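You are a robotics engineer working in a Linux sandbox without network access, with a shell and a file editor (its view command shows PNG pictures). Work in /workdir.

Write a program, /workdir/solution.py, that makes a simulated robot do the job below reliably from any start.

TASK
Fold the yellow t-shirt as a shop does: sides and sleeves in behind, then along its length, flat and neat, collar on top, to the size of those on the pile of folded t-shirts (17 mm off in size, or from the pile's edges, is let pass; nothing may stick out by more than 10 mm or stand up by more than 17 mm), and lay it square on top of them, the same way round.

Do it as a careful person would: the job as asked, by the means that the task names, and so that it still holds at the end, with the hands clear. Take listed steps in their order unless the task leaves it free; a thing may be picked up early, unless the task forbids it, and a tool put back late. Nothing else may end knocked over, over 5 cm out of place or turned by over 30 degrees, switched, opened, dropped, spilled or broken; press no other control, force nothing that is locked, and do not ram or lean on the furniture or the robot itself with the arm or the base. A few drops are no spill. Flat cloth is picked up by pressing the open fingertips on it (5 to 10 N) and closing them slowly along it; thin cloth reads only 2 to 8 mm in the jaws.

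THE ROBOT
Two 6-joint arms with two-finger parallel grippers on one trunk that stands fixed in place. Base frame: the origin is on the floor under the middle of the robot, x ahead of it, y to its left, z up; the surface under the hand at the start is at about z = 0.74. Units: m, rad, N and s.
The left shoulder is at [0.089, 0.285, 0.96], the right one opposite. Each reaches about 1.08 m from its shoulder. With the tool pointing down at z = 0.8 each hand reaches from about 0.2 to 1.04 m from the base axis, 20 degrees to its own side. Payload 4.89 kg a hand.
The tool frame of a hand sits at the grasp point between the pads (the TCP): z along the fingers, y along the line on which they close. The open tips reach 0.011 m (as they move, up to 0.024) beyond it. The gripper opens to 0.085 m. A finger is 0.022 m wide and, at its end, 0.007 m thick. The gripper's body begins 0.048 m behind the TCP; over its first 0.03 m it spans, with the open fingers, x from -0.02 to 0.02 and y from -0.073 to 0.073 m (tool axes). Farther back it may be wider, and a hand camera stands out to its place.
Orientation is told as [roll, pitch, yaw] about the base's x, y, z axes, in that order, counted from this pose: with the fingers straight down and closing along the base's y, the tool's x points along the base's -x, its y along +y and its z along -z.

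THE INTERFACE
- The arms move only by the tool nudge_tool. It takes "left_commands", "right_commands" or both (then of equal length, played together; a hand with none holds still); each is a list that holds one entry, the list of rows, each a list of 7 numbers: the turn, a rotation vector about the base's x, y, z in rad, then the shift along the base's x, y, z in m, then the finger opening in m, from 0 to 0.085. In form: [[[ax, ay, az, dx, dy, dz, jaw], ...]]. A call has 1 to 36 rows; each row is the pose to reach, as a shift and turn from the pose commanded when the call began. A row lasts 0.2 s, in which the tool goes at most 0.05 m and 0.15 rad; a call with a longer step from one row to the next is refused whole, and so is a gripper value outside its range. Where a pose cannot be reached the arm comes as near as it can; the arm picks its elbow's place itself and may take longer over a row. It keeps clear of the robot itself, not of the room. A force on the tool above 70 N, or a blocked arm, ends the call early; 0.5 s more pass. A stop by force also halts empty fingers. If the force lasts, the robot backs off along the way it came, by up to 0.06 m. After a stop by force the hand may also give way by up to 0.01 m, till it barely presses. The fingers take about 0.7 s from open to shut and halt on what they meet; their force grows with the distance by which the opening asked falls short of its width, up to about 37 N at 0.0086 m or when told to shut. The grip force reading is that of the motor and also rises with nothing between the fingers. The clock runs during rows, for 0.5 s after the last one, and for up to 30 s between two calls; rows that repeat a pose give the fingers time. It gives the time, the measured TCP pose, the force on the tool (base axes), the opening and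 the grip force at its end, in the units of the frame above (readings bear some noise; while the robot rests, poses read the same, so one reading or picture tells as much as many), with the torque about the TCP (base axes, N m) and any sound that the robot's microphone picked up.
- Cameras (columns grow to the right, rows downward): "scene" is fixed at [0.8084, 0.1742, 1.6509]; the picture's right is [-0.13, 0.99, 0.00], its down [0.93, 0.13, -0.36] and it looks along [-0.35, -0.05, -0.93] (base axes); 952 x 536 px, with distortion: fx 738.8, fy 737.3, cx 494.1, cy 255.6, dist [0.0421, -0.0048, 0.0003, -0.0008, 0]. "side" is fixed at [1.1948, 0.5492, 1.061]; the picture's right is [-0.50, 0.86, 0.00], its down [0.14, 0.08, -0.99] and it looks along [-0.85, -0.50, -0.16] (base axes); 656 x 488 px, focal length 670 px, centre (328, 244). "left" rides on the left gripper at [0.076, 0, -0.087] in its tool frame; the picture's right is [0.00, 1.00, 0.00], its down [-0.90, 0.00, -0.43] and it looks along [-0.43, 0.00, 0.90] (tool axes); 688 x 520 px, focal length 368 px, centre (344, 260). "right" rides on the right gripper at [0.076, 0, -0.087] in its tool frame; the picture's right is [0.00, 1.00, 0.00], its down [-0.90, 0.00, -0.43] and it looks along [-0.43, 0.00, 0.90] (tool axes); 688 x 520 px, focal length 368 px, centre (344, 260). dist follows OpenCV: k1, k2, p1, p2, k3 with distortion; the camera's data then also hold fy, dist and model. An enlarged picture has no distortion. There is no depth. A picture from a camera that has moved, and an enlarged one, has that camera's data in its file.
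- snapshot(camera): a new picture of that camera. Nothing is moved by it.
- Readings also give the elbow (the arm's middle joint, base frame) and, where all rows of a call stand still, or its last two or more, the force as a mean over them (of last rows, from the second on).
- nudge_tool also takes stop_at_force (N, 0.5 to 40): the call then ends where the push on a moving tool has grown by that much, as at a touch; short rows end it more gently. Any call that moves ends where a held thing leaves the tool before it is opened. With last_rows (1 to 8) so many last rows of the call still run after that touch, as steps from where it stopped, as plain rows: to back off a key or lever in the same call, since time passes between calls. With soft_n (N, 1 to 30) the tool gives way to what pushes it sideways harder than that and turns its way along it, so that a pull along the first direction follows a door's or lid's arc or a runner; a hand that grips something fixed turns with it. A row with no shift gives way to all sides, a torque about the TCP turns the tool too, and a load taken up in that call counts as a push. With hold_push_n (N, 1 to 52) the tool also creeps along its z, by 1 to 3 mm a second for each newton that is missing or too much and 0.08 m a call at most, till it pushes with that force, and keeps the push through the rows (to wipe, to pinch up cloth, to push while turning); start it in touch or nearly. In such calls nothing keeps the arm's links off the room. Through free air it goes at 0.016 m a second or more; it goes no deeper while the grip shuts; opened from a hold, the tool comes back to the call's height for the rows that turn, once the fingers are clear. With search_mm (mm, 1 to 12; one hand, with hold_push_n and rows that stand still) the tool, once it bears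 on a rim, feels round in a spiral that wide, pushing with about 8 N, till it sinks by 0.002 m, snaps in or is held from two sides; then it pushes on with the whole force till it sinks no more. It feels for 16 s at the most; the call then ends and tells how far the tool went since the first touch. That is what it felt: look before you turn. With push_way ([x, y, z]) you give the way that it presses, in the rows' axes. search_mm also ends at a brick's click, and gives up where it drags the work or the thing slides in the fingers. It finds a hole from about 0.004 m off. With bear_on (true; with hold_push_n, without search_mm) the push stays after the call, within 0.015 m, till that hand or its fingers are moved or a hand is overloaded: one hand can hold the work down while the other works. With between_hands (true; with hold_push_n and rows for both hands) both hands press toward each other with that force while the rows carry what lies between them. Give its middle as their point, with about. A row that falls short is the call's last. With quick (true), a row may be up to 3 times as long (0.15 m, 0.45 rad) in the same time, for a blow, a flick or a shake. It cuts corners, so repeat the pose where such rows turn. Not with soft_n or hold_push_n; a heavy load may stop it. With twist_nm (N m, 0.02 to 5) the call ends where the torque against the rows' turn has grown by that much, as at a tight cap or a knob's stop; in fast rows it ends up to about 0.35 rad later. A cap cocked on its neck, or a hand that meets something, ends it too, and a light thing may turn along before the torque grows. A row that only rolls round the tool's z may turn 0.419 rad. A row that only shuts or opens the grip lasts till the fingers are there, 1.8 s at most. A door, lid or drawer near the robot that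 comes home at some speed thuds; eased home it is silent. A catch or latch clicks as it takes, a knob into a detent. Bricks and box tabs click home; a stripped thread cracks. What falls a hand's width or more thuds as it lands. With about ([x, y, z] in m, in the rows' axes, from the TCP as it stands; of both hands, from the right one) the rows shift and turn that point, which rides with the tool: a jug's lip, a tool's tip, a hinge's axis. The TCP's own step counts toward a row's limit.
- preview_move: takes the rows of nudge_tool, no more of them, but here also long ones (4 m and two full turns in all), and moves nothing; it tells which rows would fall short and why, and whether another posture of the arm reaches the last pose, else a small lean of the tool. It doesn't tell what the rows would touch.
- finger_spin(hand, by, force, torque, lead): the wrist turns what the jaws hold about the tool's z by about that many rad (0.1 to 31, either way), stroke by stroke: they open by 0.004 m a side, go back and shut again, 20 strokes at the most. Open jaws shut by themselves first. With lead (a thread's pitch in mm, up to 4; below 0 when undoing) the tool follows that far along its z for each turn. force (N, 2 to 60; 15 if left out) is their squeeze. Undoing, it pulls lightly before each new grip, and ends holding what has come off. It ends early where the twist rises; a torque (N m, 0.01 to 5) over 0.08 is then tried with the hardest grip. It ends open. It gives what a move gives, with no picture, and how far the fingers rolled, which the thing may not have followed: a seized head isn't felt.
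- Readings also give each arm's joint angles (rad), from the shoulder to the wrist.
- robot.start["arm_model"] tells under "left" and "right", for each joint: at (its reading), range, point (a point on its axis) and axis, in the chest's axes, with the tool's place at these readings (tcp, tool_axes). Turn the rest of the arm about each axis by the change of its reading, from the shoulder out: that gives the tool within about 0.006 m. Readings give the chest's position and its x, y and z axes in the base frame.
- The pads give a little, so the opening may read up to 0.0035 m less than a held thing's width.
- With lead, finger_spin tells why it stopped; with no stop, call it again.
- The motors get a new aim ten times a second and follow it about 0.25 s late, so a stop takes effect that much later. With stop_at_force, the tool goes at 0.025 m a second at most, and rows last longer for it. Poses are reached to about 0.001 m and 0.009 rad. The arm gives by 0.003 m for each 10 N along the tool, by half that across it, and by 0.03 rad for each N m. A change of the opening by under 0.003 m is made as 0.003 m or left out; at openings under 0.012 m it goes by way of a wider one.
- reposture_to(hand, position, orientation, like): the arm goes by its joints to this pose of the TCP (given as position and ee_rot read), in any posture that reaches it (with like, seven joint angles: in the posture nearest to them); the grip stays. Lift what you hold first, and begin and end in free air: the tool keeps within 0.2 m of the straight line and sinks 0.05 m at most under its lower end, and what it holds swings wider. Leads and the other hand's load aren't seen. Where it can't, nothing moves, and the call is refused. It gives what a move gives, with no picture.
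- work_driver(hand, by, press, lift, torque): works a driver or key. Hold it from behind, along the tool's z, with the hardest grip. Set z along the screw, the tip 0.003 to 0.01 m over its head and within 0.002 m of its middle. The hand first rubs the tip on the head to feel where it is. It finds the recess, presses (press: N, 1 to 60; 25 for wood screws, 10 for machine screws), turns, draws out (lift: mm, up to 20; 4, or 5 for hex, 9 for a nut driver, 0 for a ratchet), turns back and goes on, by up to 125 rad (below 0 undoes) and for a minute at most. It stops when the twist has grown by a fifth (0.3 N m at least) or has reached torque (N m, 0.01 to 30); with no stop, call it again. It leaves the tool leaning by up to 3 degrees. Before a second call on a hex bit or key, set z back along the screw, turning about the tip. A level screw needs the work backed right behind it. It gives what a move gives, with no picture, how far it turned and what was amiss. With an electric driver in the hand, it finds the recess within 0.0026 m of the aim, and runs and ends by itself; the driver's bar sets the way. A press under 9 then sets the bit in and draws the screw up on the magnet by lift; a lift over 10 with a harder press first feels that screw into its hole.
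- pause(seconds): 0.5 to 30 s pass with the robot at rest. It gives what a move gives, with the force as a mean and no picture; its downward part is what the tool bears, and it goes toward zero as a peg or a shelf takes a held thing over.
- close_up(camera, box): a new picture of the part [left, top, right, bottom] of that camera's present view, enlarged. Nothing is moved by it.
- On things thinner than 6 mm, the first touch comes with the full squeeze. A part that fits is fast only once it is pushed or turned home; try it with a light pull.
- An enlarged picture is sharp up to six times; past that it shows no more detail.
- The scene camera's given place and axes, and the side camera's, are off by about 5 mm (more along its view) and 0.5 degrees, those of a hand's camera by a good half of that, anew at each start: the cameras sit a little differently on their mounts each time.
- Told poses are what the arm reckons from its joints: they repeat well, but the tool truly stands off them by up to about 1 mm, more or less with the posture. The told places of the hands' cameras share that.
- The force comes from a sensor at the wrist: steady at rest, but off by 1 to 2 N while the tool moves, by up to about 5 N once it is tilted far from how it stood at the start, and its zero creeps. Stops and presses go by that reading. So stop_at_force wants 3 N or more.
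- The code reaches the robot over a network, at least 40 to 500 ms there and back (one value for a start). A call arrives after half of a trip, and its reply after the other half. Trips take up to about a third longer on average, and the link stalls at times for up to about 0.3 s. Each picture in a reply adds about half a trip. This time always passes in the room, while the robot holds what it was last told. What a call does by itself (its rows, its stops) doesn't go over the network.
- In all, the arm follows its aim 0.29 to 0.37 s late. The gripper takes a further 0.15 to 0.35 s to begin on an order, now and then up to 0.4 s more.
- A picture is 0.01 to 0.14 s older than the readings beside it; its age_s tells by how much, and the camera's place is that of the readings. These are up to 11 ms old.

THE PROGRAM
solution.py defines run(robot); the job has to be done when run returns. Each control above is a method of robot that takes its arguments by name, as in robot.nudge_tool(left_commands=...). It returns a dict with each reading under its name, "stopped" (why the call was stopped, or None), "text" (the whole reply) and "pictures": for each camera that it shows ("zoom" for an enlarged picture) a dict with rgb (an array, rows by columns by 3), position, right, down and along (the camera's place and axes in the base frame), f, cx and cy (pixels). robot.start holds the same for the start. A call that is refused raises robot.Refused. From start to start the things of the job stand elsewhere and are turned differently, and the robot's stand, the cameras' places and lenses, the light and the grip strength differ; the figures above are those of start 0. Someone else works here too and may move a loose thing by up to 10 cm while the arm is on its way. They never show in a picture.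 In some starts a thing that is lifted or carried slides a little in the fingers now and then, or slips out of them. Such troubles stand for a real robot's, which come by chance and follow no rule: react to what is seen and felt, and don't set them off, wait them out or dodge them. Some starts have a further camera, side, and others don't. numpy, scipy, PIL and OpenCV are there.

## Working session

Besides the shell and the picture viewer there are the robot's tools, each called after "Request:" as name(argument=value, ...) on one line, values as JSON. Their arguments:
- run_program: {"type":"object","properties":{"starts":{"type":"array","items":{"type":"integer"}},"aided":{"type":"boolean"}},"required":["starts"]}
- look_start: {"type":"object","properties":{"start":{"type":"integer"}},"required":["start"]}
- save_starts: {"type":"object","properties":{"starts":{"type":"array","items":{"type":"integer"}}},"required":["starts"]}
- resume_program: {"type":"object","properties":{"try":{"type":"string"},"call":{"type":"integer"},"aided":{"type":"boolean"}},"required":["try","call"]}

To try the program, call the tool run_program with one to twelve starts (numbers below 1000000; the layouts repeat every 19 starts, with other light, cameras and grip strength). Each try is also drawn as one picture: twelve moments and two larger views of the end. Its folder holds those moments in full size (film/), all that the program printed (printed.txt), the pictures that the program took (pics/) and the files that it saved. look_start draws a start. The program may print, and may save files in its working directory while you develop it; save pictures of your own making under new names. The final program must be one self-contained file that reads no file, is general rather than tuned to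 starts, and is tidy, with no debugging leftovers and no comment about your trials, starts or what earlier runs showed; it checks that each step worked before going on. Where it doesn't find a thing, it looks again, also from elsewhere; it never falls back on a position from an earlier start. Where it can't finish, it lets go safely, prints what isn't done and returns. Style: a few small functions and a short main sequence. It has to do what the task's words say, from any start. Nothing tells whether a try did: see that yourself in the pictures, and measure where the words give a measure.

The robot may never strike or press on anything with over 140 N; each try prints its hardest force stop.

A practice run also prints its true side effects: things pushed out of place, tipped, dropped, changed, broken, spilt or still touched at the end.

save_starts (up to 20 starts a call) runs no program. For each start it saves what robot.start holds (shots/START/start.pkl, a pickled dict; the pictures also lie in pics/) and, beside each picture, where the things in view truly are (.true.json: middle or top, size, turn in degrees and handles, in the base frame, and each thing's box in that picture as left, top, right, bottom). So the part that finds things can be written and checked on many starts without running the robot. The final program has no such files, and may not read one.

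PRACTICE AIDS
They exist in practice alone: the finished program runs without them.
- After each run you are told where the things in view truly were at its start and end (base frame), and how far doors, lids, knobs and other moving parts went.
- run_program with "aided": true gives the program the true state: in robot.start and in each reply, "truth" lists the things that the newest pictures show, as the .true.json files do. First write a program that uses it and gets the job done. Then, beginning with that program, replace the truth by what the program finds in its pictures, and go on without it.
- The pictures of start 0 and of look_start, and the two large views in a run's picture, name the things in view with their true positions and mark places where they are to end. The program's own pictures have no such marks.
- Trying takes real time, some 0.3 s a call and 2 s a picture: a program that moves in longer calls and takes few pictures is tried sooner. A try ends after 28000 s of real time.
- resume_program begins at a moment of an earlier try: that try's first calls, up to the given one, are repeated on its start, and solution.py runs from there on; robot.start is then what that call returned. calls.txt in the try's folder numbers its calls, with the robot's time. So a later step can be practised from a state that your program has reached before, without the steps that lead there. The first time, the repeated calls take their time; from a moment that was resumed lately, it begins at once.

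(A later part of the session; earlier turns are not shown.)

```bash
cd /workdir; wc -l main.py; sed -n 1,330p main.py
```

```text
1330 main.py
"""Spread out a crumpled yellow t-shirt, fold it as a shop does and lay it on the pile.

Places and directions on the table are complex numbers x + iy of the base frame.
A hand's pose is [x, y, height of the shut fingertips over the table, yaw, lean x, lean y, opening].
"""
from contextlib import contextmanager, suppress
from itertools import combinations, permutations, product
from types import SimpleNamespace

import cv2
import numpy as np
from scipy.ndimage import gaussian_filter, gaussian_filter1d, grey_opening, maximum_filter1d
from scipy.spatial import cKDTree
from scipy.spatial.transform import Rotation

HANDS = ("left", "right")
SIDE = {"left": 1, "right": -1}
OTHER = {"left": "right", "right": "left"}
BASE = {"left": 0.06 + 0.42j, "right": 0.06 - 0.42j}
BASE_Z, TABLE_Z, TABLE_DEPTH = 0.96, 0.74, 0.70
FINGERTIP, OPEN = 0.0245, 0.085
TOOL_DOWN = np.diag([-1.0, 1.0, -1.0])
UP = np.array([0.0, 0.0, 1.0])
SHOULDER_EXTRA, HEM_TAPER, LENGTH_EXTRA, ARCH, EDGE_AHEAD = -0.002, 0.024, 0.015, 0.5, 0.006
SIDE_BITE, FIRST_BITE, LEAN_COST = 0.018, 0.026, 2.0


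class Setback(Exception):
    """A step did not work; the shirt has to be looked at anew."""


class Unable(Exception):
    """The job cannot be carried on."""


# ---------------------------------------------------------------- geometry

def unit(z):
    return z / (np.abs(z) + 1e-12)


def dot(a, b):
    return (a * np.conj(b)).real


def length(v):
    return np.linalg.norm(v, axis=-1)


def median(z):
    return complex(np.median(z.real), np.median(z.imag))


def space(z, height=0.0):
    return np.stack(np.broadcast_arrays(np.real(z), np.imag(z), height), -1)


def plane(p):
    return p[..., 0] + 1j * p[..., 1]


def pose(place, height, yaw, lean=0j, jaw=0.0):
    return np.stack(np.broadcast_arrays(np.real(place), np.imag(place), height, yaw, np.real(lean), np.imag(lean), jaw), -1)


def moved(q, shift=0j, rise=0.0, jaw=None):
    return q + pose(shift, rise, 0.0, jaw=0.0 if jaw is None else jaw - q[..., 6])


def tool_frames(poses):
    """TCP positions and tool axes of poses."""
    q = np.atleast_2d(poses)
    turn = Rotation.from_rotvec(space(-1j * plane(q[:, 4:6]))) * Rotation.from_rotvec(q[:, 3:4] * UP)
    axes = turn.as_matrix() @ TOOL_DOWN
    return q[:, :3] + TABLE_Z * UP - FINGERTIP * axes[:, :, 2], axes


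def pose_at(hand, tip, axes, jaw):
    """The pose with the fingertips at a point over the table and the tool along given axes."""
    lean = unit(plane(axes[:, 2])) * np.arccos(np.clip(-axes[2, 2], -1, 1))
    ahead = -plane(Rotation.from_rotvec(space(1j * lean)).apply(axes[:, 0]))
    return pose(plane(tip), tip[2], yaw_of(hand, plane(tip), ahead), lean, jaw)


def heading_to(hand, offset):
    """The direction of an arm's plane when its wrist is at an offset from its base."""
    return unit(offset) * np.exp(1j * SIDE[hand] * np.arcsin(np.minimum(1, 0.134 / np.abs(offset))))


def yaw_of(hand, place, ahead):
    """The yaw that turns the side opposite the camera to a direction, within the wrist's range."""
    heading = heading_to(hand, place - BASE[hand])
    return np.angle(heading) + np.angle(ahead / heading)


# ---------------------------------------------------------------- the arms

HAND_BALLS = np.array([
    (0, 0, 0.005, 0.018), (0, 0.035, -0.04, 0.026), (0, -0.035, -0.04, 0.026), (0, 0.04, -0.07, 0.026),
    (0, -0.04, -0.07, 0.026), (0, 0, -0.105, 0.045), (0, 0, -0.16, 0.045), (0, 0, -0.21, 0.045),
    (0, 0, -0.262, 0.05), (0.08, 0, -0.095, 0.028), (-0.055, 0, -0.10, 0.03)])
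RADII = np.r_[HAND_BALLS[:, 3], [0.05] * 4, [0.045] * 5, 0.07, 0.075, [0.055] * 4, 0.075, 0.07, 0.07]
WRIST, SHOULDER = slice(0, 14), slice(-6, None)
UPPER_ARM, FOREARM, LEAST_SPAN, ARM_SPAN = 0.425, 0.392, 0.14, 0.797
BEAM_FRONT, BEAM_TOP, MAST = 0.17, 0.80, 0.06 + 0j


def posture(hand, poses):
    """How far the arm is stretched, its wrist roll, and the centres of balls that cover it."""
    tcp, axes = tool_frames(poses)
    side, base, fingers = SIDE[hand], space(BASE[hand], BASE_Z), axes[:, :, 2]
    wrist = tcp - 0.242 * fingers - base
    heading = heading_to(hand, plane(wrist))
    ahead, across = space(heading), side * space(1j * heading)
    link = side * np.cross(fingers, across)
    link /= length(link)[:, None]
    knuckle = wrist - 0.1 * link
    forearm_end = knuckle + 0.127 * across
    out, high = (forearm_end * ahead).sum(1), forearm_end[:, 2]
    span = np.hypot(out, high)
    lift = np.arctan2(high, out) + np.arccos(
        np.clip((span ** 2 + UPPER_ARM ** 2 - FOREARM ** 2) / (2 * UPPER_ARM * span), -1, 1))
    elbow = UPPER_ARM * (np.cos(lift)[:, None] * ahead + np.sin(lift)[:, None] * UP)
    arm = [knuckle + 0.03 * link, knuckle - 0.02 * link, (knuckle + forearm_end) / 2, forearm_end + 0.015 * across]
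    arm += [forearm_end + t * (elbow - forearm_end) for t in (0.18, 0.36, 0.54, 0.72, 0.88, 1)]
    arm += [t * elbow - 0.14 * across for t in (1, 0.8, 0.6, 0.4, 0.2, 0)] + [0 * elbow, 0 * elbow - 0.1 * UP]
    balls = np.concatenate([tcp[:, None] + np.einsum("nij,kj->nki", axes, HAND_BALLS[:, :3]),
                            np.stack(arm, 1) + base], 1)
    roll = np.arctan2(-(axes[:, :, 0] * np.cross(link, fingers)).sum(1), -(axes[:, :, 0] * link).sum(1))
    return span, roll, balls


def within_reach(hand, poses, way=None):
    """The poses, leaning away from the shoulder (or a given way) as far as it takes to reach them."""
    poses = np.atleast_2d(poses)
    outward = np.zeros_like(poses)
    outward[:, 4:6] = space(unit(plane(poses) - BASE[hand]) if way is None else way)[..., :2]
    outward[posture(hand, poses)[0] <= ARM_SPAN] = 0
    low, high = np.zeros((len(poses), 1)), np.full((len(poses), 1), 1.2)
    for _ in range(9 if outward.any() else 0):
        middle = (low + high) / 2
        reached = posture(hand, poses + middle * outward)[0][:, None] <= ARM_SPAN
        low, high = np.where(reached, low, middle), np.where(reached, middle, high)
    return poses + high * outward


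def timed(start, paths, speed=0.048, turn=0.14):
    """Rows that take the hands from their start poses through the paths, in step with each other."""
    count = max(len(path) for path in paths.values())
    keys = {h: np.array([start[h], *paths.get(h, [])]) for h in HANDS}
    keys = {h: np.pad(k, ((0, count + 1 - len(k)), (0, 0)), "edge") for h, k in keys.items()}
    fine, limit = {h: [keys[h][:1]] for h in HANDS}, []
    for i, step in enumerate(np.broadcast_to(speed, count)):
        change = {h: keys[h][i + 1] - keys[h][i] for h in HANDS}
        n = 1 + int(max(max(6 * length(d[:3]) / step, 6 * length(d[3:6]) / turn) for d in change.values()))
        for h in HANDS:
            fine[h].append(keys[h][i] + np.arange(1, n + 1)[:, None] / n * change[h])
        limit += [step] * n
    fine = {h: within_reach(h, np.concatenate(fine[h])) for h in HANDS}
    effort = 0
    for h in HANDS:
        tcp, axes = tool_frames(fine[h])
        turns = Rotation.from_matrix(axes[1:] @ axes[:-1].transpose(0, 2, 1)).magnitude()
        effort = np.maximum(effort, np.maximum(length(np.diff(tcp, axis=0)) / limit, turns / turn))
    clock = np.r_[0, np.cumsum(effort + 1e-9)]
    n = int(np.ceil(clock[-1]))
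    ticks = clock[-1] * np.arange(1, n + 1) / n
    return {h: np.stack([np.interp(ticks, clock, column) for column in fine[h].T], 1) for h in HANDS}


def gaps(balls, radii, others, other_radii):
    squares = (balls ** 2).sum(2)[:, :, None] + (others ** 2).sum(2)[:, None] - 2 * balls @ others.transpose(0, 2, 1)
    return (np.sqrt(np.abs(squares)) - radii[:, None] - other_radii).min((1, 2))


def clearances(rows, table):
    """For each row, the least room (m) that it leaves to the robot itself, to what stands about, and in reach."""
    room, balls = [], {}
    for h in HANDS:
        span, roll, balls[h] = posture(h, rows[h])
        wrist = balls[h][:, WRIST]
        over_beam = np.hypot(np.maximum(0, wrist[..., 0] - BEAM_FRONT), np.maximum(0, wrist[..., 2] - BEAM_TOP))
        room += [10 * (ARM_SPAN + 0.006 - span), span - LEAST_SPAN, 0.3 * (3.0 - np.abs(roll)),
                 (TABLE_DEPTH - table.local(plane(balls[h])).imag - RADII).min(1),
                 (balls[h][:, 5:, 2] - RADII[5:]).min(1) - TABLE_Z + 0.01,
                 (np.minimum(over_beam, np.abs(plane(wrist) - MAST) - 0.03) - RADII[WRIST]).min(1),
                 gaps(wrist, RADII[WRIST], balls[h][:, SHOULDER], RADII[SHOULDER]), np.abs(plane(wrist[:, 8]) - BASE[h]) - 0.18]
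        if table.obstacle:
            beside, above = table.obstacle.distance(plane(wrist)) - 0.014, wrist[..., 2] - TABLE_Z - table.obstacle.height - 0.01
            room.append((np.hypot(np.maximum(0, beside), np.maximum(0, above)) - RADII[WRIST]).min(1) + 0.02)
    return np.min(np.broadcast_arrays(*room, gaps(balls["left"], RADII, balls["right"], RADII)), 0)


def clearance(rows, table):
    return clearances(rows, table).min()


def roomy(stages, table):
    """The numbers of the candidates that have room at all stages; a stage holds each hand's pose for every candidate."""
    kept = np.arange(len(stages[0]["left"]))
    for stage in stages:
        if len(kept):
            kept = kept[clearances({h: within_reach(h, stage[h][kept]) for h in HANDS}, table) > 0.022]
    return kept


class Arms:
    """Moves the two hands along checked paths and keeps track of where they are."""

    def __init__(self, robot, table):
        self.robot, self.table, self.reading = robot, table, robot.start
        self.pose, self.aim, self.unsure = {}, {}, set()
        for h in HANDS:
            self.take_reading(h)

    def take_reading(self, hand):
        axes = Rotation.from_euler("xyz", self.reading[hand + "_ee_rot"]).as_matrix() @ TOOL_DOWN
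        tip = np.array(self.reading[hand + "_position"]) + FINGERTIP * axes[:, 2] - TABLE_Z * UP
        jaw = self.pose[hand][6] if hand in self.pose else min(OPEN, self.reading[hand + "_gripper_width"])
        self.pose[hand] = self.aim[hand] = pose_at(hand, tip, axes, jaw)

    def room(self, paths, start=None):
        return clearance(timed(start or self.aim, paths), self.table)

    def move(self, paths, speed=0.048, **options):
        """Follows the paths; returns whether a stop that was asked for ended the move."""
        rows = timed(self.aim, paths, speed)
        if clearance(rows, self.table) < min(0.012, clearance(self.pose, self.table) - 0.003):
            raise Setback("no room for a move")
        touched = self.play({h: rows[h] for h in paths}, **options)
        if not touched and not options:
            self.aim.update({h: path[-1] + self.pose[h] - rows[h][-1] for h, path in paths.items()})
        return touched

    def play(self, rows, **options):
        for first in range(0, len(next(iter(rows.values()))), 36):
            commands, ends = {}, {}
            for h, poses in rows.items():
                part = np.asarray(poses[first:first + 36])
                tcp, axes = tool_frames(np.vstack([self.pose[h], part]))
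                turns = Rotation.from_matrix(axes[1:] @ axes[0].T).as_rotvec()
                commands[h + "_commands"] = [np.c_[turns, tcp[1:] - tcp[0], np.clip(part[:, 6], 0, OPEN)].tolist()]
                ends[h] = part[-1]
            try:
                self.reading = self.robot.nudge_tool(**commands, **options)
            except self.robot.Refused as refusal:
                raise Setback(f"a move was refused: {refusal}") from refusal
            self.pose.update(ends)
            self.aim.update(ends)
            stopped = self.reading["stopped"]
            short = any(length(tool_frames(self.pose[h])[0][0] - self.reading[h + "_position"]) > 0.012 for h in rows)
            for h in rows:
                if stopped or short or "hold_push_n" in options:
                    self.unsure.add(h)
                    self.take_reading(h)
                elif h in self.unsure and self.pose[h][2] > 0.07:
                    self.unsure.remove(h)
                    self.take_reading(h)
            if stopped and "stop_at_force" in options and "as was asked" in stopped:
                return True
            if stopped or short and "hold_push_n" not in options:
                raise Setback(stopped or "a hand fell short of its aim")
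        return False

    def holds(self, hand):
        return self.pose[hand][6] == 0 and self.reading[hand + "_gripper_width"] > 0.0007

    def picture(self, camera):
        return self.robot.snapshot(camera=camera)["pictures"][camera]


# ---------------------------------------------------------------- seeing

def project(picture, points):
    """Pixel places of points in space."""
    d = points - np.asarray(picture["position"])
    depth = np.maximum(d @ np.asarray(picture["along"]), 1e-3)
    x, y = d @ np.asarray(picture["right"]) / depth, d @ np.asarray(picture["down"]) / depth
    if picture.get("dist") is not None:
        k1, k2, p1, p2, k3 = picture["dist"]
        r2 = np.minimum(x * x + y * y, 1.5)
        gain = 1 + k1 * r2 + k2 * r2 ** 2 + k3 * r2 ** 3
        x, y = x * gain + 2 * p1 * x * y + p2 * (r2 + 2 * x * x), y * gain + p1 * (r2 + 2 * y * y) + 2 * p2 * x * y
    columns, rows = picture["f"] * x + picture["cx"], picture.get("fy", picture["f"]) * y + picture["cy"]
    return np.clip(columns, -9, 9999).astype(np.float32), np.clip(rows, -9, 9999).astype(np.float32)


def hsv(rgb):
    return cv2.cvtColor(rgb, cv2.COLOR_RGB2HSV).astype(int).transpose(2, 0, 1)


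class Table:
    """The table's corner next to the robot; local places are u + iv, u along its front, v toward the wall."""

    def __init__(self, pictures):
        grid = np.add.outer(np.arange(-0.3, 1.3, 0.005), 1j * np.arange(-1.1, 1.1, 0.005))
        floor = top = 0
        for picture in pictures:
            hue, saturation, value = hsv(cv2.GaussianBlur(picture["rgb"], (0, 0), 1))
            wood = ((hue < 16) | (hue > 170)) & (saturation > 75) & (value > 25) & (value < 175)
            pale = (saturation < 85) & (value > 95) & ~wood
            pixels = project(picture, space(grid, TABLE_Z))
            floor = np.minimum(1, floor + cv2.remap(wood.astype(np.float32), *pixels, cv2.INTER_LINEAR))
            top = np.minimum(1, top + cv2.remap(pale.astype(np.float32), *pixels, cv2.INTER_LINEAR))
        top = top * (1 - floor)
        edge = (cv2.dilate(floor, np.ones((3, 3))) > 0.5) & (top > 0.5)
        slope = np.gradient(cv2.GaussianBlur(top - floor, (0, 0), 2))
        points, inward = grid[edge], unit(slope[0] + 1j * slope[1])[edge]

        def border(direction):
            votes, bins = np.histogram(dot(points[dot(inward, direction) > 0.9], direction), np.arange(-1.5, 1.5, 0.004))
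            votes = np.convolve(votes, [1, 2, 1], "same")
            return np.sqrt(votes.max()), (bins[votes.argmax()] + 0.002) * direction

        self.along = max(np.exp(1j * np.radians(np.arange(-90, 180, 0.5))), key=lambda d: border(d)[0] + border(-1j * d)[0])
        self.back = -1j * self.along
        self.corner, self.obstacle = border(self.along)[1] + border(self.back)[1], None

    def place(self, local):
        return self.corner + self.along * np.conj(local)

    def local(self, place):
        return np.conj((place - self.corner) / self.along)


def top_view(pictures, grid, height):
    """What hand pictures show beyond and between the open fingers, as seen from straight above a grid of places."""
    points = space(grid, TABLE_Z + height)
    view, nearest = np.zeros(grid.shape + (3,), np.uint8), np.full(grid.shape, np.inf)
    for picture in pictures:
```

```bash
cd /workdir; sed -n 330,720p main.py
```

```text
    for picture in pictures:
        columns, rows = project(picture, points)
        high, wide = picture["rgb"].shape[:2]
        beyond = (columns >= 0) & (columns < wide - 1) & (rows >= 0) & (rows < 0.58 * high)
        between = (np.abs(columns - wide / 2) < 0.17 * wide) & (rows >= 0) & (rows < 0.92 * high)
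        distance = length(points - picture["position"]) + ~beyond
        better = (beyond | between) & (distance < nearest)
        view[better] = cv2.remap(picture["rgb"], columns, rows, cv2.INTER_LINEAR)[better]
        nearest[better] = distance[better]
    return view


def tints(view):
    """Log ratios red to green (real) and green to blue (imaginary), which shade does not change."""
    light = np.log(cv2.GaussianBlur(view, (0, 0), 0.8) + 4.0)
    return light[..., 0] - light[..., 1] + 1j * (light[..., 1] - light[..., 2])


def is_yellow(view):
    tint = tints(view)
    return (tint.imag - tint.real > 0.25) & (tint.real > 0.08)


def largest_patch(mask, grid):
    """The largest patch of a mask: its filled area and its outline with outward normals."""
    mask = cv2.morphologyEx(mask.astype(np.uint8), cv2.MORPH_OPEN, np.ones((3, 3)))
    contours = cv2.findContours(mask, cv2.RETR_EXTERNAL, cv2.CHAIN_APPROX_NONE)[0]
    if not contours:
        return None
    contour = max(contours, key=cv2.contourArea)
    filled = cv2.drawContours(np.zeros_like(mask), [contour], 0, 1, -1).astype(bool)
    points = grid[contour[:, 0, 1], contour[:, 0, 0]]
    smooth = gaussian_filter1d(points, 6, mode="wrap")
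    normals = 1j * unit(np.roll(smooth, 1) - np.roll(smooth, -1))
    normals *= np.sign(dot(points - points.mean(), normals).sum())
    points = gaussian_filter1d(points, 1.5, mode="wrap")
    return SimpleNamespace(filled=filled, area=filled.sum() * abs(grid[0, 1] - grid[0, 0]) ** 2, centre=grid[filled].mean(),
                           points=points, normals=normals, tree=cKDTree(space(points)))


def shows_print(view, patch):
    hue, saturation, value = hsv(view)
    printed = patch.filled & (saturation > 70) & (value > 40) & ((hue < 7) | (hue > 85))
    return printed.sum() / patch.filled.sum() * patch.area > 2e-4


def relief(pictures, grid, heights):
    """For each place of a grid, the height at which two pictures show the same grain there."""
    def grain(picture, height):
        light = cv2.remap(picture["rgb"].sum(2).astype(np.float32), *project(picture, space(grid, TABLE_Z + height)), cv2.INTER_LINEAR)
        fine = np.tensordot(parallax, np.gradient(gaussian_filter(light, 0.9) - gaussian_filter(light, 3)), 1)
        return fine / np.sqrt(gaussian_filter(fine ** 2, 3.5) + 0.3)

    baseline = unit(plane(np.subtract(pictures[0]["position"], pictures[1]["position"])))
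    parallax = dot(unit(np.array([grid[1, 0], grid[0, 1]]) - grid[0, 0]), baseline)
    agreement = [gaussian_filter(grain(pictures[0], height) * grain(pictures[1], height), 6) for height in heights]
    return grey_opening(heights[np.argmax(agreement, 0)], 13)


# Half the outline of the flat shirt: from between the collar's tips, real part up, imaginary part sideways.
CUFF_TOP, CUFF_BOTTOM, HEM_CORNER = -0.114 + 0.25j, -0.194 + 0.195j, -0.42 + 0.152j
HALF_OUTLINE = [("neck", -0.019), ("neck", -0.0135 + 0.03j), ("shoulder", 0.0515j), ("shoulder", -0.0095 + 0.061j),
                ("shoulder", -0.0235 + 0.089j), ("sleeve", -0.041 + 0.133j), ("sleeve", -0.052 + 0.155j),
                ("cuff", CUFF_TOP), ("armpit", CUFF_BOTTOM), ("side", -0.18 + 0.158j), ("hem", HEM_CORNER),
                (None, HEM_CORNER.real)]


def mirrored(z, side):
    return z.real + 1j * side * np.imag(z)


def make_pattern():
    rows = []
    for (part, a), (_, b) in zip(HALF_OUTLINE, HALF_OUTLINE[1:]):
        n = round(abs(b - a) / 0.004)
        rows += [(mirrored(a + (k + 0.5) / n * (b - a), side), mirrored(-1j * unit(b - a), side), part, side,
                  {"neck": 2.5, "shoulder": 2.0, "side": 0.6, "hem": 0.6}.get(part, 1.0))
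                 for k in range(n) for side in (1, -1)]
    return SimpleNamespace(**dict(zip(("points", "normals", "part", "side", "weight"), map(np.array, zip(*rows)))))


PATTERN = make_pattern()
COLLAR = (np.abs(PATTERN.points.imag) < 0.1) & (PATTERN.part != "hem")


def settle_pattern(patch, neck, up, weight=PATTERN.weight):
    """Draws the pattern onto the outline; gives its place and how well each of its points is met."""
    for slack in (0.015, 0.01, 0.007, 0.005, 0.004, 0.004, 0.006):
        points, normals = neck + up * PATTERN.points, up * PATTERN.normals
        distance, nearest = patch.tree.query(space(points))
        met = np.exp(-(distance / slack) ** 2 / 2) * (dot(normals, patch.normals[nearest]) > 0.85)
        slopes = np.c_[normals.real, normals.imag, dot(1j * (points - neck), normals)]
        weighted = slopes.T * met * weight
        dx, dy, turn = np.linalg.solve(weighted @ slopes + np.diag([0.1, 0.1, 0.002]),
                                       weighted @ dot(patch.points[nearest] - points, normals))
        neck, up = neck + dx + 1j * dy, up * np.exp(1j * turn)
    return neck, up, met


def fit_pattern(patch):
    """The place of the flat pattern that explains most of a shirt's outline."""
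    points, normals, guesses = patch.points[::4], patch.normals[::4], []
    for up in np.exp(1j * np.radians(np.arange(0, 360, 3))):
        i, j = np.nonzero(dot(normals[:, None], up * PATTERN.normals) > 0.95)
        chest = points[i] - up * (PATTERN.points[j] + 0.15) - patch.centre
        votes = gaussian_filter(np.histogram2d(chest.real, chest.imag, 100, [[-0.25, 0.25]] * 2, weights=PATTERN.weight[j])[0], 1)
        row, column = np.unravel_index(votes.argmax(), votes.shape)
        guesses.append((votes.max(), patch.centre + 0.005 * complex(row - 49.5, column - 49.5) + 0.15 * up, up))
    peaks = [g for k, g in enumerate(guesses) if g[0] >= max(guesses[k - 1][0], guesses[(k + 1) % len(guesses)][0])]
    fits = [settle_pattern(patch, neck, up) for _, neck, up in sorted(peaks, key=lambda g: -g[0])[:12]]
    return max(fits, key=lambda fit: fit[2] @ PATTERN.weight)


def fit_collar(patch, neck, up):
    """The collar near a given place: where it is, its direction, and how well the outline follows it on its worse side."""
    neck, up, met = settle_pattern(patch, neck, up, PATTERN.weight * COLLAR)
    return SimpleNamespace(place=neck, up=up, match=min(met[COLLAR & (PATTERN.side == side)].mean() for side in (1, -1)))


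def stitching(view, grid, patch):
    """How clearly a line of stitches runs beside each point of the outline."""
    light = np.log(1 + view[..., :2].sum(2).astype(np.float32))
    places = patch.points[:, None] - np.arange(0.001, 0.024, 0.001) * patch.normals[:, None]
    rows, columns = (((places - grid[0, 0]) / (end - grid[0, 0])).real.astype(np.float32) for end in (grid[1, 0], grid[0, 1]))
    band = cv2.remap(light, columns, rows, cv2.INTER_LINEAR)
    valley = np.minimum(np.minimum(band[:, :-6], band[:, 6:]) - band[:, 3:-3], 0.12)
    return gaussian_filter1d(maximum_filter1d(valley, 3, axis=1), 8, axis=0, mode="wrap").max(1)


class Shirt:
    """The yellow shirt in a view from above; one that was seen before is followed from where it lay."""

    def __init__(self, view, grid, patch, before=None):
        self.patch, self.points, self.normals, self.centre = patch, patch.points, patch.normals, patch.centre
        self.neck, self.up, self.met = settle_pattern(patch, before.neck, before.up) if before else fit_pattern(patch)
        self.match, self.collar = self.met @ PATTERN.weight, fit_collar(patch, self.neck, self.up)
        self.hem_corners = {side: self.points[dot(self.points, self.up * (-1 + 0.8j * side)).argmax()] for side in (1, -1)}
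        self.stitched, self.face_up = stitching(view, grid, patch), shows_print(view, patch)

    def unevenness(self):
        """How far the shirt is from lying flat and straight; up to 1 it is fit to be folded."""
        spine, hem = self.collar.place - sum(self.hem_corners.values()) / 2, self.hem_corners[1] - self.hem_corners[-1]
        outline = (self.points - self.collar.place) / unit(spine)
        waists = [np.ptp(np.r_[0, outline.imag[np.abs(outline.real + down) < 0.004]]) for down in (0.25, 0.33)]
        return max((1 - self.collar.match) / 0.6, self.dent(1) / 0.018, self.dent(-1) / 0.018, (0.14 - self.patch.area) / 0.01, (0.3 - abs(hem)) / 0.045,
                   abs(abs(spine) - 0.418) / 0.02, np.abs(np.subtract(waists, 0.303)).max() / 0.016,
                   np.abs(np.angle([self.collar.up / spine, hem / (1j * spine)])).max() / 0.12)

    def dent(self, side):
        """How far the collar's tip on one side falls short of its place, as it does where the shoulder is turned over."""
        outline = (self.points - self.neck) / self.up
        return -np.where(np.abs(outline.imag - 0.06 * side) < 0.03, outline.real, -1).max()

    def place(self, local, side=1):
        return self.neck + self.up * mirrored(local, side)

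    def edge_near(self, place):
        return self.points[np.abs(self.points - place).argmin()]

    def corners(self):
        """The outline's corners as (place, outward normal, merit); sharp and hemmed ones count most."""
        bulge = dot(2 * self.points - np.roll(self.points, 25) - np.roll(self.points, -25), self.normals)
        merit = bulge + np.minimum(0.13, 1.6 * maximum_filter1d(self.stitched, 41, mode="wrap"))
        found = (bulge > 0.008) & (bulge == maximum_filter1d(bulge, 41, mode="wrap"))
        return list(zip(self.points[found], self.normals[found], merit[found]))


class Box:
    """The box round something folded; its own places count up (real) and sideways (imaginary) from its centre."""

    def __init__(self, patch, up):
        for slack in (0.6, 0.4, 0.3):
            slants = [np.angle(patch.normals / (up * edge)) for edge in (1j, -1j, -1)]
            facing = [np.abs(slant) < max(slack, np.sort(np.abs(slant))[20]) for slant in slants]
            up = up * np.exp(1j * np.dot([0.4, 0.4, 0.2], [slant[chosen].mean() for slant, chosen in zip(slants, facing)]))
        points = patch.points / up
        left, right, bottom = np.median(points.imag[facing[0]]), np.median(points.imag[facing[1]]), np.median(points.real[facing[2]])
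        self.up, top = up, points.real.max()
        self.centre = self.up * complex(top + bottom, left + right) / 2
        self.length, self.width, self.patch = top - bottom, left - right, patch
        self.outline = (patch.points - self.centre) / self.up

    def place(self, local):
        return self.centre + self.up * local

    def distance(self, places):
        local = (places - self.centre) / self.up
        return np.hypot(np.maximum(0, np.abs(local.real) - self.length / 2), np.maximum(0, np.abs(local.imag) - self.width / 2))

    def edge_toward(self, direction, start=0j):
        """Where a ray from one of its own places leaves the outline."""
        seen = (self.outline - start) / direction
        return self.patch.points[np.where(np.abs(seen.imag) < 0.004, seen.real, -1).argmax()]

    def sticks_out(self):
        return max(np.abs(self.outline.imag).max() - self.width / 2, -self.outline.real.min() - self.length / 2)


# ---------------------------------------------------------------- looking about

def rest_pose(arms, hand):
    """A pose beside the table from which the hand is out of the way."""
    table = arms.table
    choices = [pose(BASE[hand] + 0.42 * np.exp(1j * a), 0.32, a, jaw=OPEN) for a in SIDE[hand] * np.arange(-0.6, 0.7, 0.1)]
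    wall = [TABLE_DEPTH - (table.local(plane(posture(hand, q)[2])).imag + RADII).max() for q in choices]
    return choices[max(k for k, room in enumerate(wall) if room >= min(0.06, max(wall)))]


def detours(start, goals, rest):
    """Ways for both hands from start to goals, from plain ones to ever more devious ones."""
    yield {h: [start[h], goals[h]] for h in HANDS}
    for h in HANDS:
        yield {h: [start[h], goals[h]], OTHER[h]: [start[OTHER[h]], start[OTHER[h]], goals[OTHER[h]]]}
    yield {h: [start[h], rest[h], goals[h]] for h in HANDS}
    chance = np.random.default_rng(0)
    for _ in range(150):
        way = {}
        for h in HANDS:
            aside = [moved(q, 0.08 * (unit(plane(q) - plane(ends[OTHER[h]])) + complex(*chance.normal(size=2))), chance.uniform(0, 0.12))
                     for q, ends in ((start[h], start), (goals[h], goals))]
            way[h] = [aside[0], (*aside, rest[h])[chance.integers(3)], aside[1], goals[h]]
        yield way


def free_way(arms, goals, height=0.2):
    """The room on a good way of empty hands to poses, and that way; a hand that has no goal goes to rest."""
    rest = {h: rest_pose(arms, h) for h in HANDS}
    goals = {**rest, **goals}
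    raised = {h: moved(arms.aim[h], rise=max(0.0, min(height, goals[h][2]) - arms.aim[h][2])) for h in HANDS}
    enough = min(0.035, clearance(arms.pose, arms.table), arms.room({h: [goals[h]] for h in HANDS}, goals)) - 0.005
    tried = []
    for way in detours(raised, goals, rest):
        tried.append((arms.room(way), way))
        if tried[-1][0] > enough:
            break
    return max(tried, key=lambda t: t[0])


def travel(arms, goals, height=0.2):
    arms.move(free_way(arms, goals, height)[1])


def nearest_hand(place):
    return min(HANDS, key=lambda h: abs(place - BASE[h]))


def survey(arms, leans):
    """Pictures from above the free end of the table, looking along it."""
    table, pictures = arms.table, []
    for lean in leans:
        travel(arms, {"right": pose(table.place(0.22 + 0.28j), 0.40, np.angle(table.along), lean * table.along, OPEN)})
        pictures.append(arms.picture("right"))
    return pictures


def look_down_on(arms, place, aside=0.0):
    """A picture of a place, from as nearly above it as the nearer hand can get."""
    hand = nearest_hand(place)
    leans, turns = np.array(list(product(np.arange(-0.19, 0.9, 0.02), (0, 0.3, -0.3, 0.6, -0.6)))).T
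    ways, tips = unit(place - BASE[hand]) * np.exp(1j * turns), (0.076 - 0.1115j + 0.46j * np.exp(0.19j)) * np.exp(1j * leans)
    poses = pose(place + (tips.real + 1j * aside) * ways, tips.imag, np.angle(ways), leans * ways, OPEN)
    room = clearances({hand: poses, OTHER[hand]: np.tile(rest_pose(arms, OTHER[hand]), (len(poses), 1))}, arms.table)
    stretch = np.maximum(0, posture(hand, poses)[0] - ARM_SPAN + 0.02)
    travel(arms, {hand: poses[np.argmin(leans + np.abs(turns) + 100 * (np.maximum(0, 0.035 - room) + stretch))]})
    return arms.picture(hand)


def see_yellow(arms, height):
    """The view, its grid and the yellow patch in it; a small patch is looked at from above it."""
    grid = arms.table.place(np.add.outer(np.arange(1.0, -0.1, -0.001), 1j * np.arange(-0.08, 0.72, 0.001)))
    for leans in ((-0.35, 0.2), (-0.6, 0.0, 0.55)):
        pictures = survey(arms, leans)
        patch = largest_patch(is_yellow(top_view(pictures, grid, height)), grid)
        if patch and patch.area > 0.01:
            if patch.area < 0.06:
                pictures.append(look_down_on(arms, patch.centre))
            view = top_view(pictures, grid, height)
            return view, grid, largest_patch(is_yellow(view), grid)
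    raise Unable("the yellow t-shirt is not to be seen")


def see_shirt(arms, before=None):
    return Shirt(*see_yellow(arms, 0.003), before)


def find_pile(arms):
    """Roughly where the pile is, with the tints of its top and of the bare table."""
    grid = arms.table.place(np.add.outer(np.arange(0.1, 1.2, 0.004), 1j * np.arange(0.02, 0.68, 0.004)))
    in_reach = np.minimum(*(np.abs(grid - BASE[h]) for h in HANDS)) < 1.08
    for lean in (0.55, 0.3, 0.75, 0.0):
        view = top_view(survey(arms, [lean]), grid, 0.03)
        tint, seen = tints(view), view.any(2) & in_reach
        bare = median(tint[seen])
        coloured = seen & (np.abs(tint - bare) > 0.25) & ~is_yellow(view)
        patch = largest_patch(cv2.morphologyEx(coloured.astype(np.uint8), cv2.MORPH_OPEN, np.ones((7, 7))), grid)
        if patch and patch.area > 0.02:
            return patch.centre, median(tint[patch.filled]), bare
    raise Unable("the pile is not to be seen")


SHADED_RIM = 0.006


def see_pile(arms):
    """The box round the pile's top shirt, its collar up, and the height at which two views of its top agree."""
    centre, colour, bare = find_pile(arms)
    pictures = [look_down_on(arms, centre, aside) for aside in (-0.05, 0.05)]
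    grid = centre + np.add.outer(np.arange(-0.22, 0.22, 0.001), 1j * np.arange(-0.22, 0.22, 0.001))
    middle = grid[150:-150, 150:-150]
    height = min(np.arange(0.01, 0.13, 0.002),
                 key=lambda h: np.abs(np.subtract(*(tints(top_view([p], middle, h)) for p in pictures))).mean())
    view = top_view(pictures, grid, height - 0.002)
    alike, light = np.abs(tints(view) - colour) < 0.5 * abs(bare - colour), view.sum(2)
    patch = alike.any() and largest_patch(alike & (light > 0.55 * np.median(light[alike])), grid)
    if not patch or patch.area < 0.02:
        raise Setback("the pile is not where it was")
    (x, y), sides, angle = cv2.minAreaRect(space(patch.points)[:, :2].astype(np.float32))
    axis = np.exp(1j * np.radians(angle)) * (1 if sides[0] > sides[1] else 1j)
    notch = {up: np.abs(patch.points - complex(x, y) - up * max(sides) / 2).min() for up in (axis, -axis)}
    pile = Box(patch, max(notch, key=notch.get))
    pile.length, pile.width, pile.height = pile.length + 2 * SHADED_RIM, pile.width + 2 * SHADED_RIM, height
    return pile


# ---------------------------------------------------------------- gripping

def fingertip_shortfall(opening):
    return FINGERTIP - np.interp(opening, [0, 0.02, 0.04, 0.06, 0.085], [0.0245, 0.0247, 0.023, 0.0193, 0.011])


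def strain(hand, places, easy):
    """A cost that grows as places get hard to reach."""
    distance = np.abs(places - BASE[hand])
    return (np.maximum(0, distance - easy) / 0.12) ** 2 + 400 * np.maximum(0, distance - 1.01) + 30 * np.maximum(0, 0.27 - distance)


def easiest(arms, options):
    """Of options (cost, paths, ...), the easiest that has room, if any; a hand without a path rests."""
    def effort(option):
        return option[0] + sum(strain(h, plane(np.array(p)), 0.7).max() + 0.05 * abs(posture(h, p)[1]).max() for h, p in option[1].items())

    rest = {h: rest_pose(arms, h) for h in HANDS}
    paths = {h: [option[1].get(h, [rest[h]]) for option in options] for h in HANDS}
    stages = [{h: np.reshape([p[round(t * (len(p) - 1))] for p in paths[h]], (-1, 7)) for h in HANDS} for t in (0, 1, 0.7, 0.35)]
    for option in sorted((options[k] for k in roomy(stages, arms.table)), key=effort)[:40]:
        above = {h: moved(p[0], rise=0.11) for h, p in option[1].items()}
        if arms.room({h: p + [moved(p[-1], rise=0.09)] for h, p in option[1].items()}, {**rest, **above}) > 0.02:
            if all(free_way(arms, {h: moved(p[k], rise=0.11) for h, p in option[1].items()})[0] > 0.017 for k in (0, -1)):
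                return option
    return None


def edge_grips(hand, edge, outward, bite, tilt=0j, gap=0.009, slant=0.05):
    """Poses with one open finger just outside an edge of the cloth and one, a little higher, pressing on it.

    Far out the hand leans along its pads, for which it may have to turn a little against the edge.
    """
    opening = bite + gap
    for twist in (0, 0.25, -0.25, 0.5, -0.5):
        closing = outward * np.exp(1j * twist)
        place = edge - (bite - opening / 2) * closing
        pads = 1j * closing * np.sign(dot(1j * closing, place - BASE[hand]))
        q = within_reach(hand, pose(place, 0.0, np.angle(pads), pads * dot(tilt, pads) - slant * closing, opening), pads)[0]
        if length(q[4:6]) < 0.7 and posture(hand, q)[0] <= ARM_SPAN:
            q[2] = 0.009 * abs(tool_frames(q)[1][0, 2, 0]) + (slant - 0.05) * opening / 2 - fingertip_shortfall(opening) - 0.0005
            grips = [np.r_[q[:3], yaw_of(hand, place, ahead), q[4:]] for ahead in (pads, -pads)]
            return sorted(grips, key=lambda grip: abs(posture(hand, grip)[1][0]))
    return []


def closing_rows(grip, outward):
    """Poses that shut the fingers along the cloth, the inner finger staying where it is."""
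    closing = 1j * np.exp(1j * grip[3])
    inward = -closing * np.sign(dot(closing, outward))
    return [moved(grip, inward * (grip[6] - w) / 2, fingertip_shortfall(grip[6]) - fingertip_shortfall(w), w)
            for w in np.r_[np.linspace(grip[6], 0.013, 5)[1:], 0, 0]]


def scooping_rows(hand, edge, outward, ahead, bite):
    """Poses that shut the fingers on a thick edge, the outer one scraping the table, the inner one standing on the cloth."""
    rows = []
    for opening in np.r_[np.linspace(bite + 0.012, 0.013, 6), 0.0105, 0.009]:
        tilt = np.arcsin(0.008 / (opening + 0.007))
        closing, fingers = space(-outward * np.cos(tilt), np.sin(tilt)), space(-outward * np.sin(tilt), -np.cos(tilt))
        tip = space(edge - bite * outward, 0.006) + fingertip_shortfall(opening) * fingers - opening / 2 * closing
        rows.append(pose(plane(tip), tip[2], yaw_of(hand, edge, ahead), -tilt * outward, opening * (opening > 0.012)))
    pads = ahead * np.sign(dot(ahead, edge - BASE[hand]))
    lean = length(within_reach(hand, rows, pads) - rows).max()
    return [q + pose(0j, 0.009 * np.sin(lean), 0.0, lean * pads) for q in rows]
```

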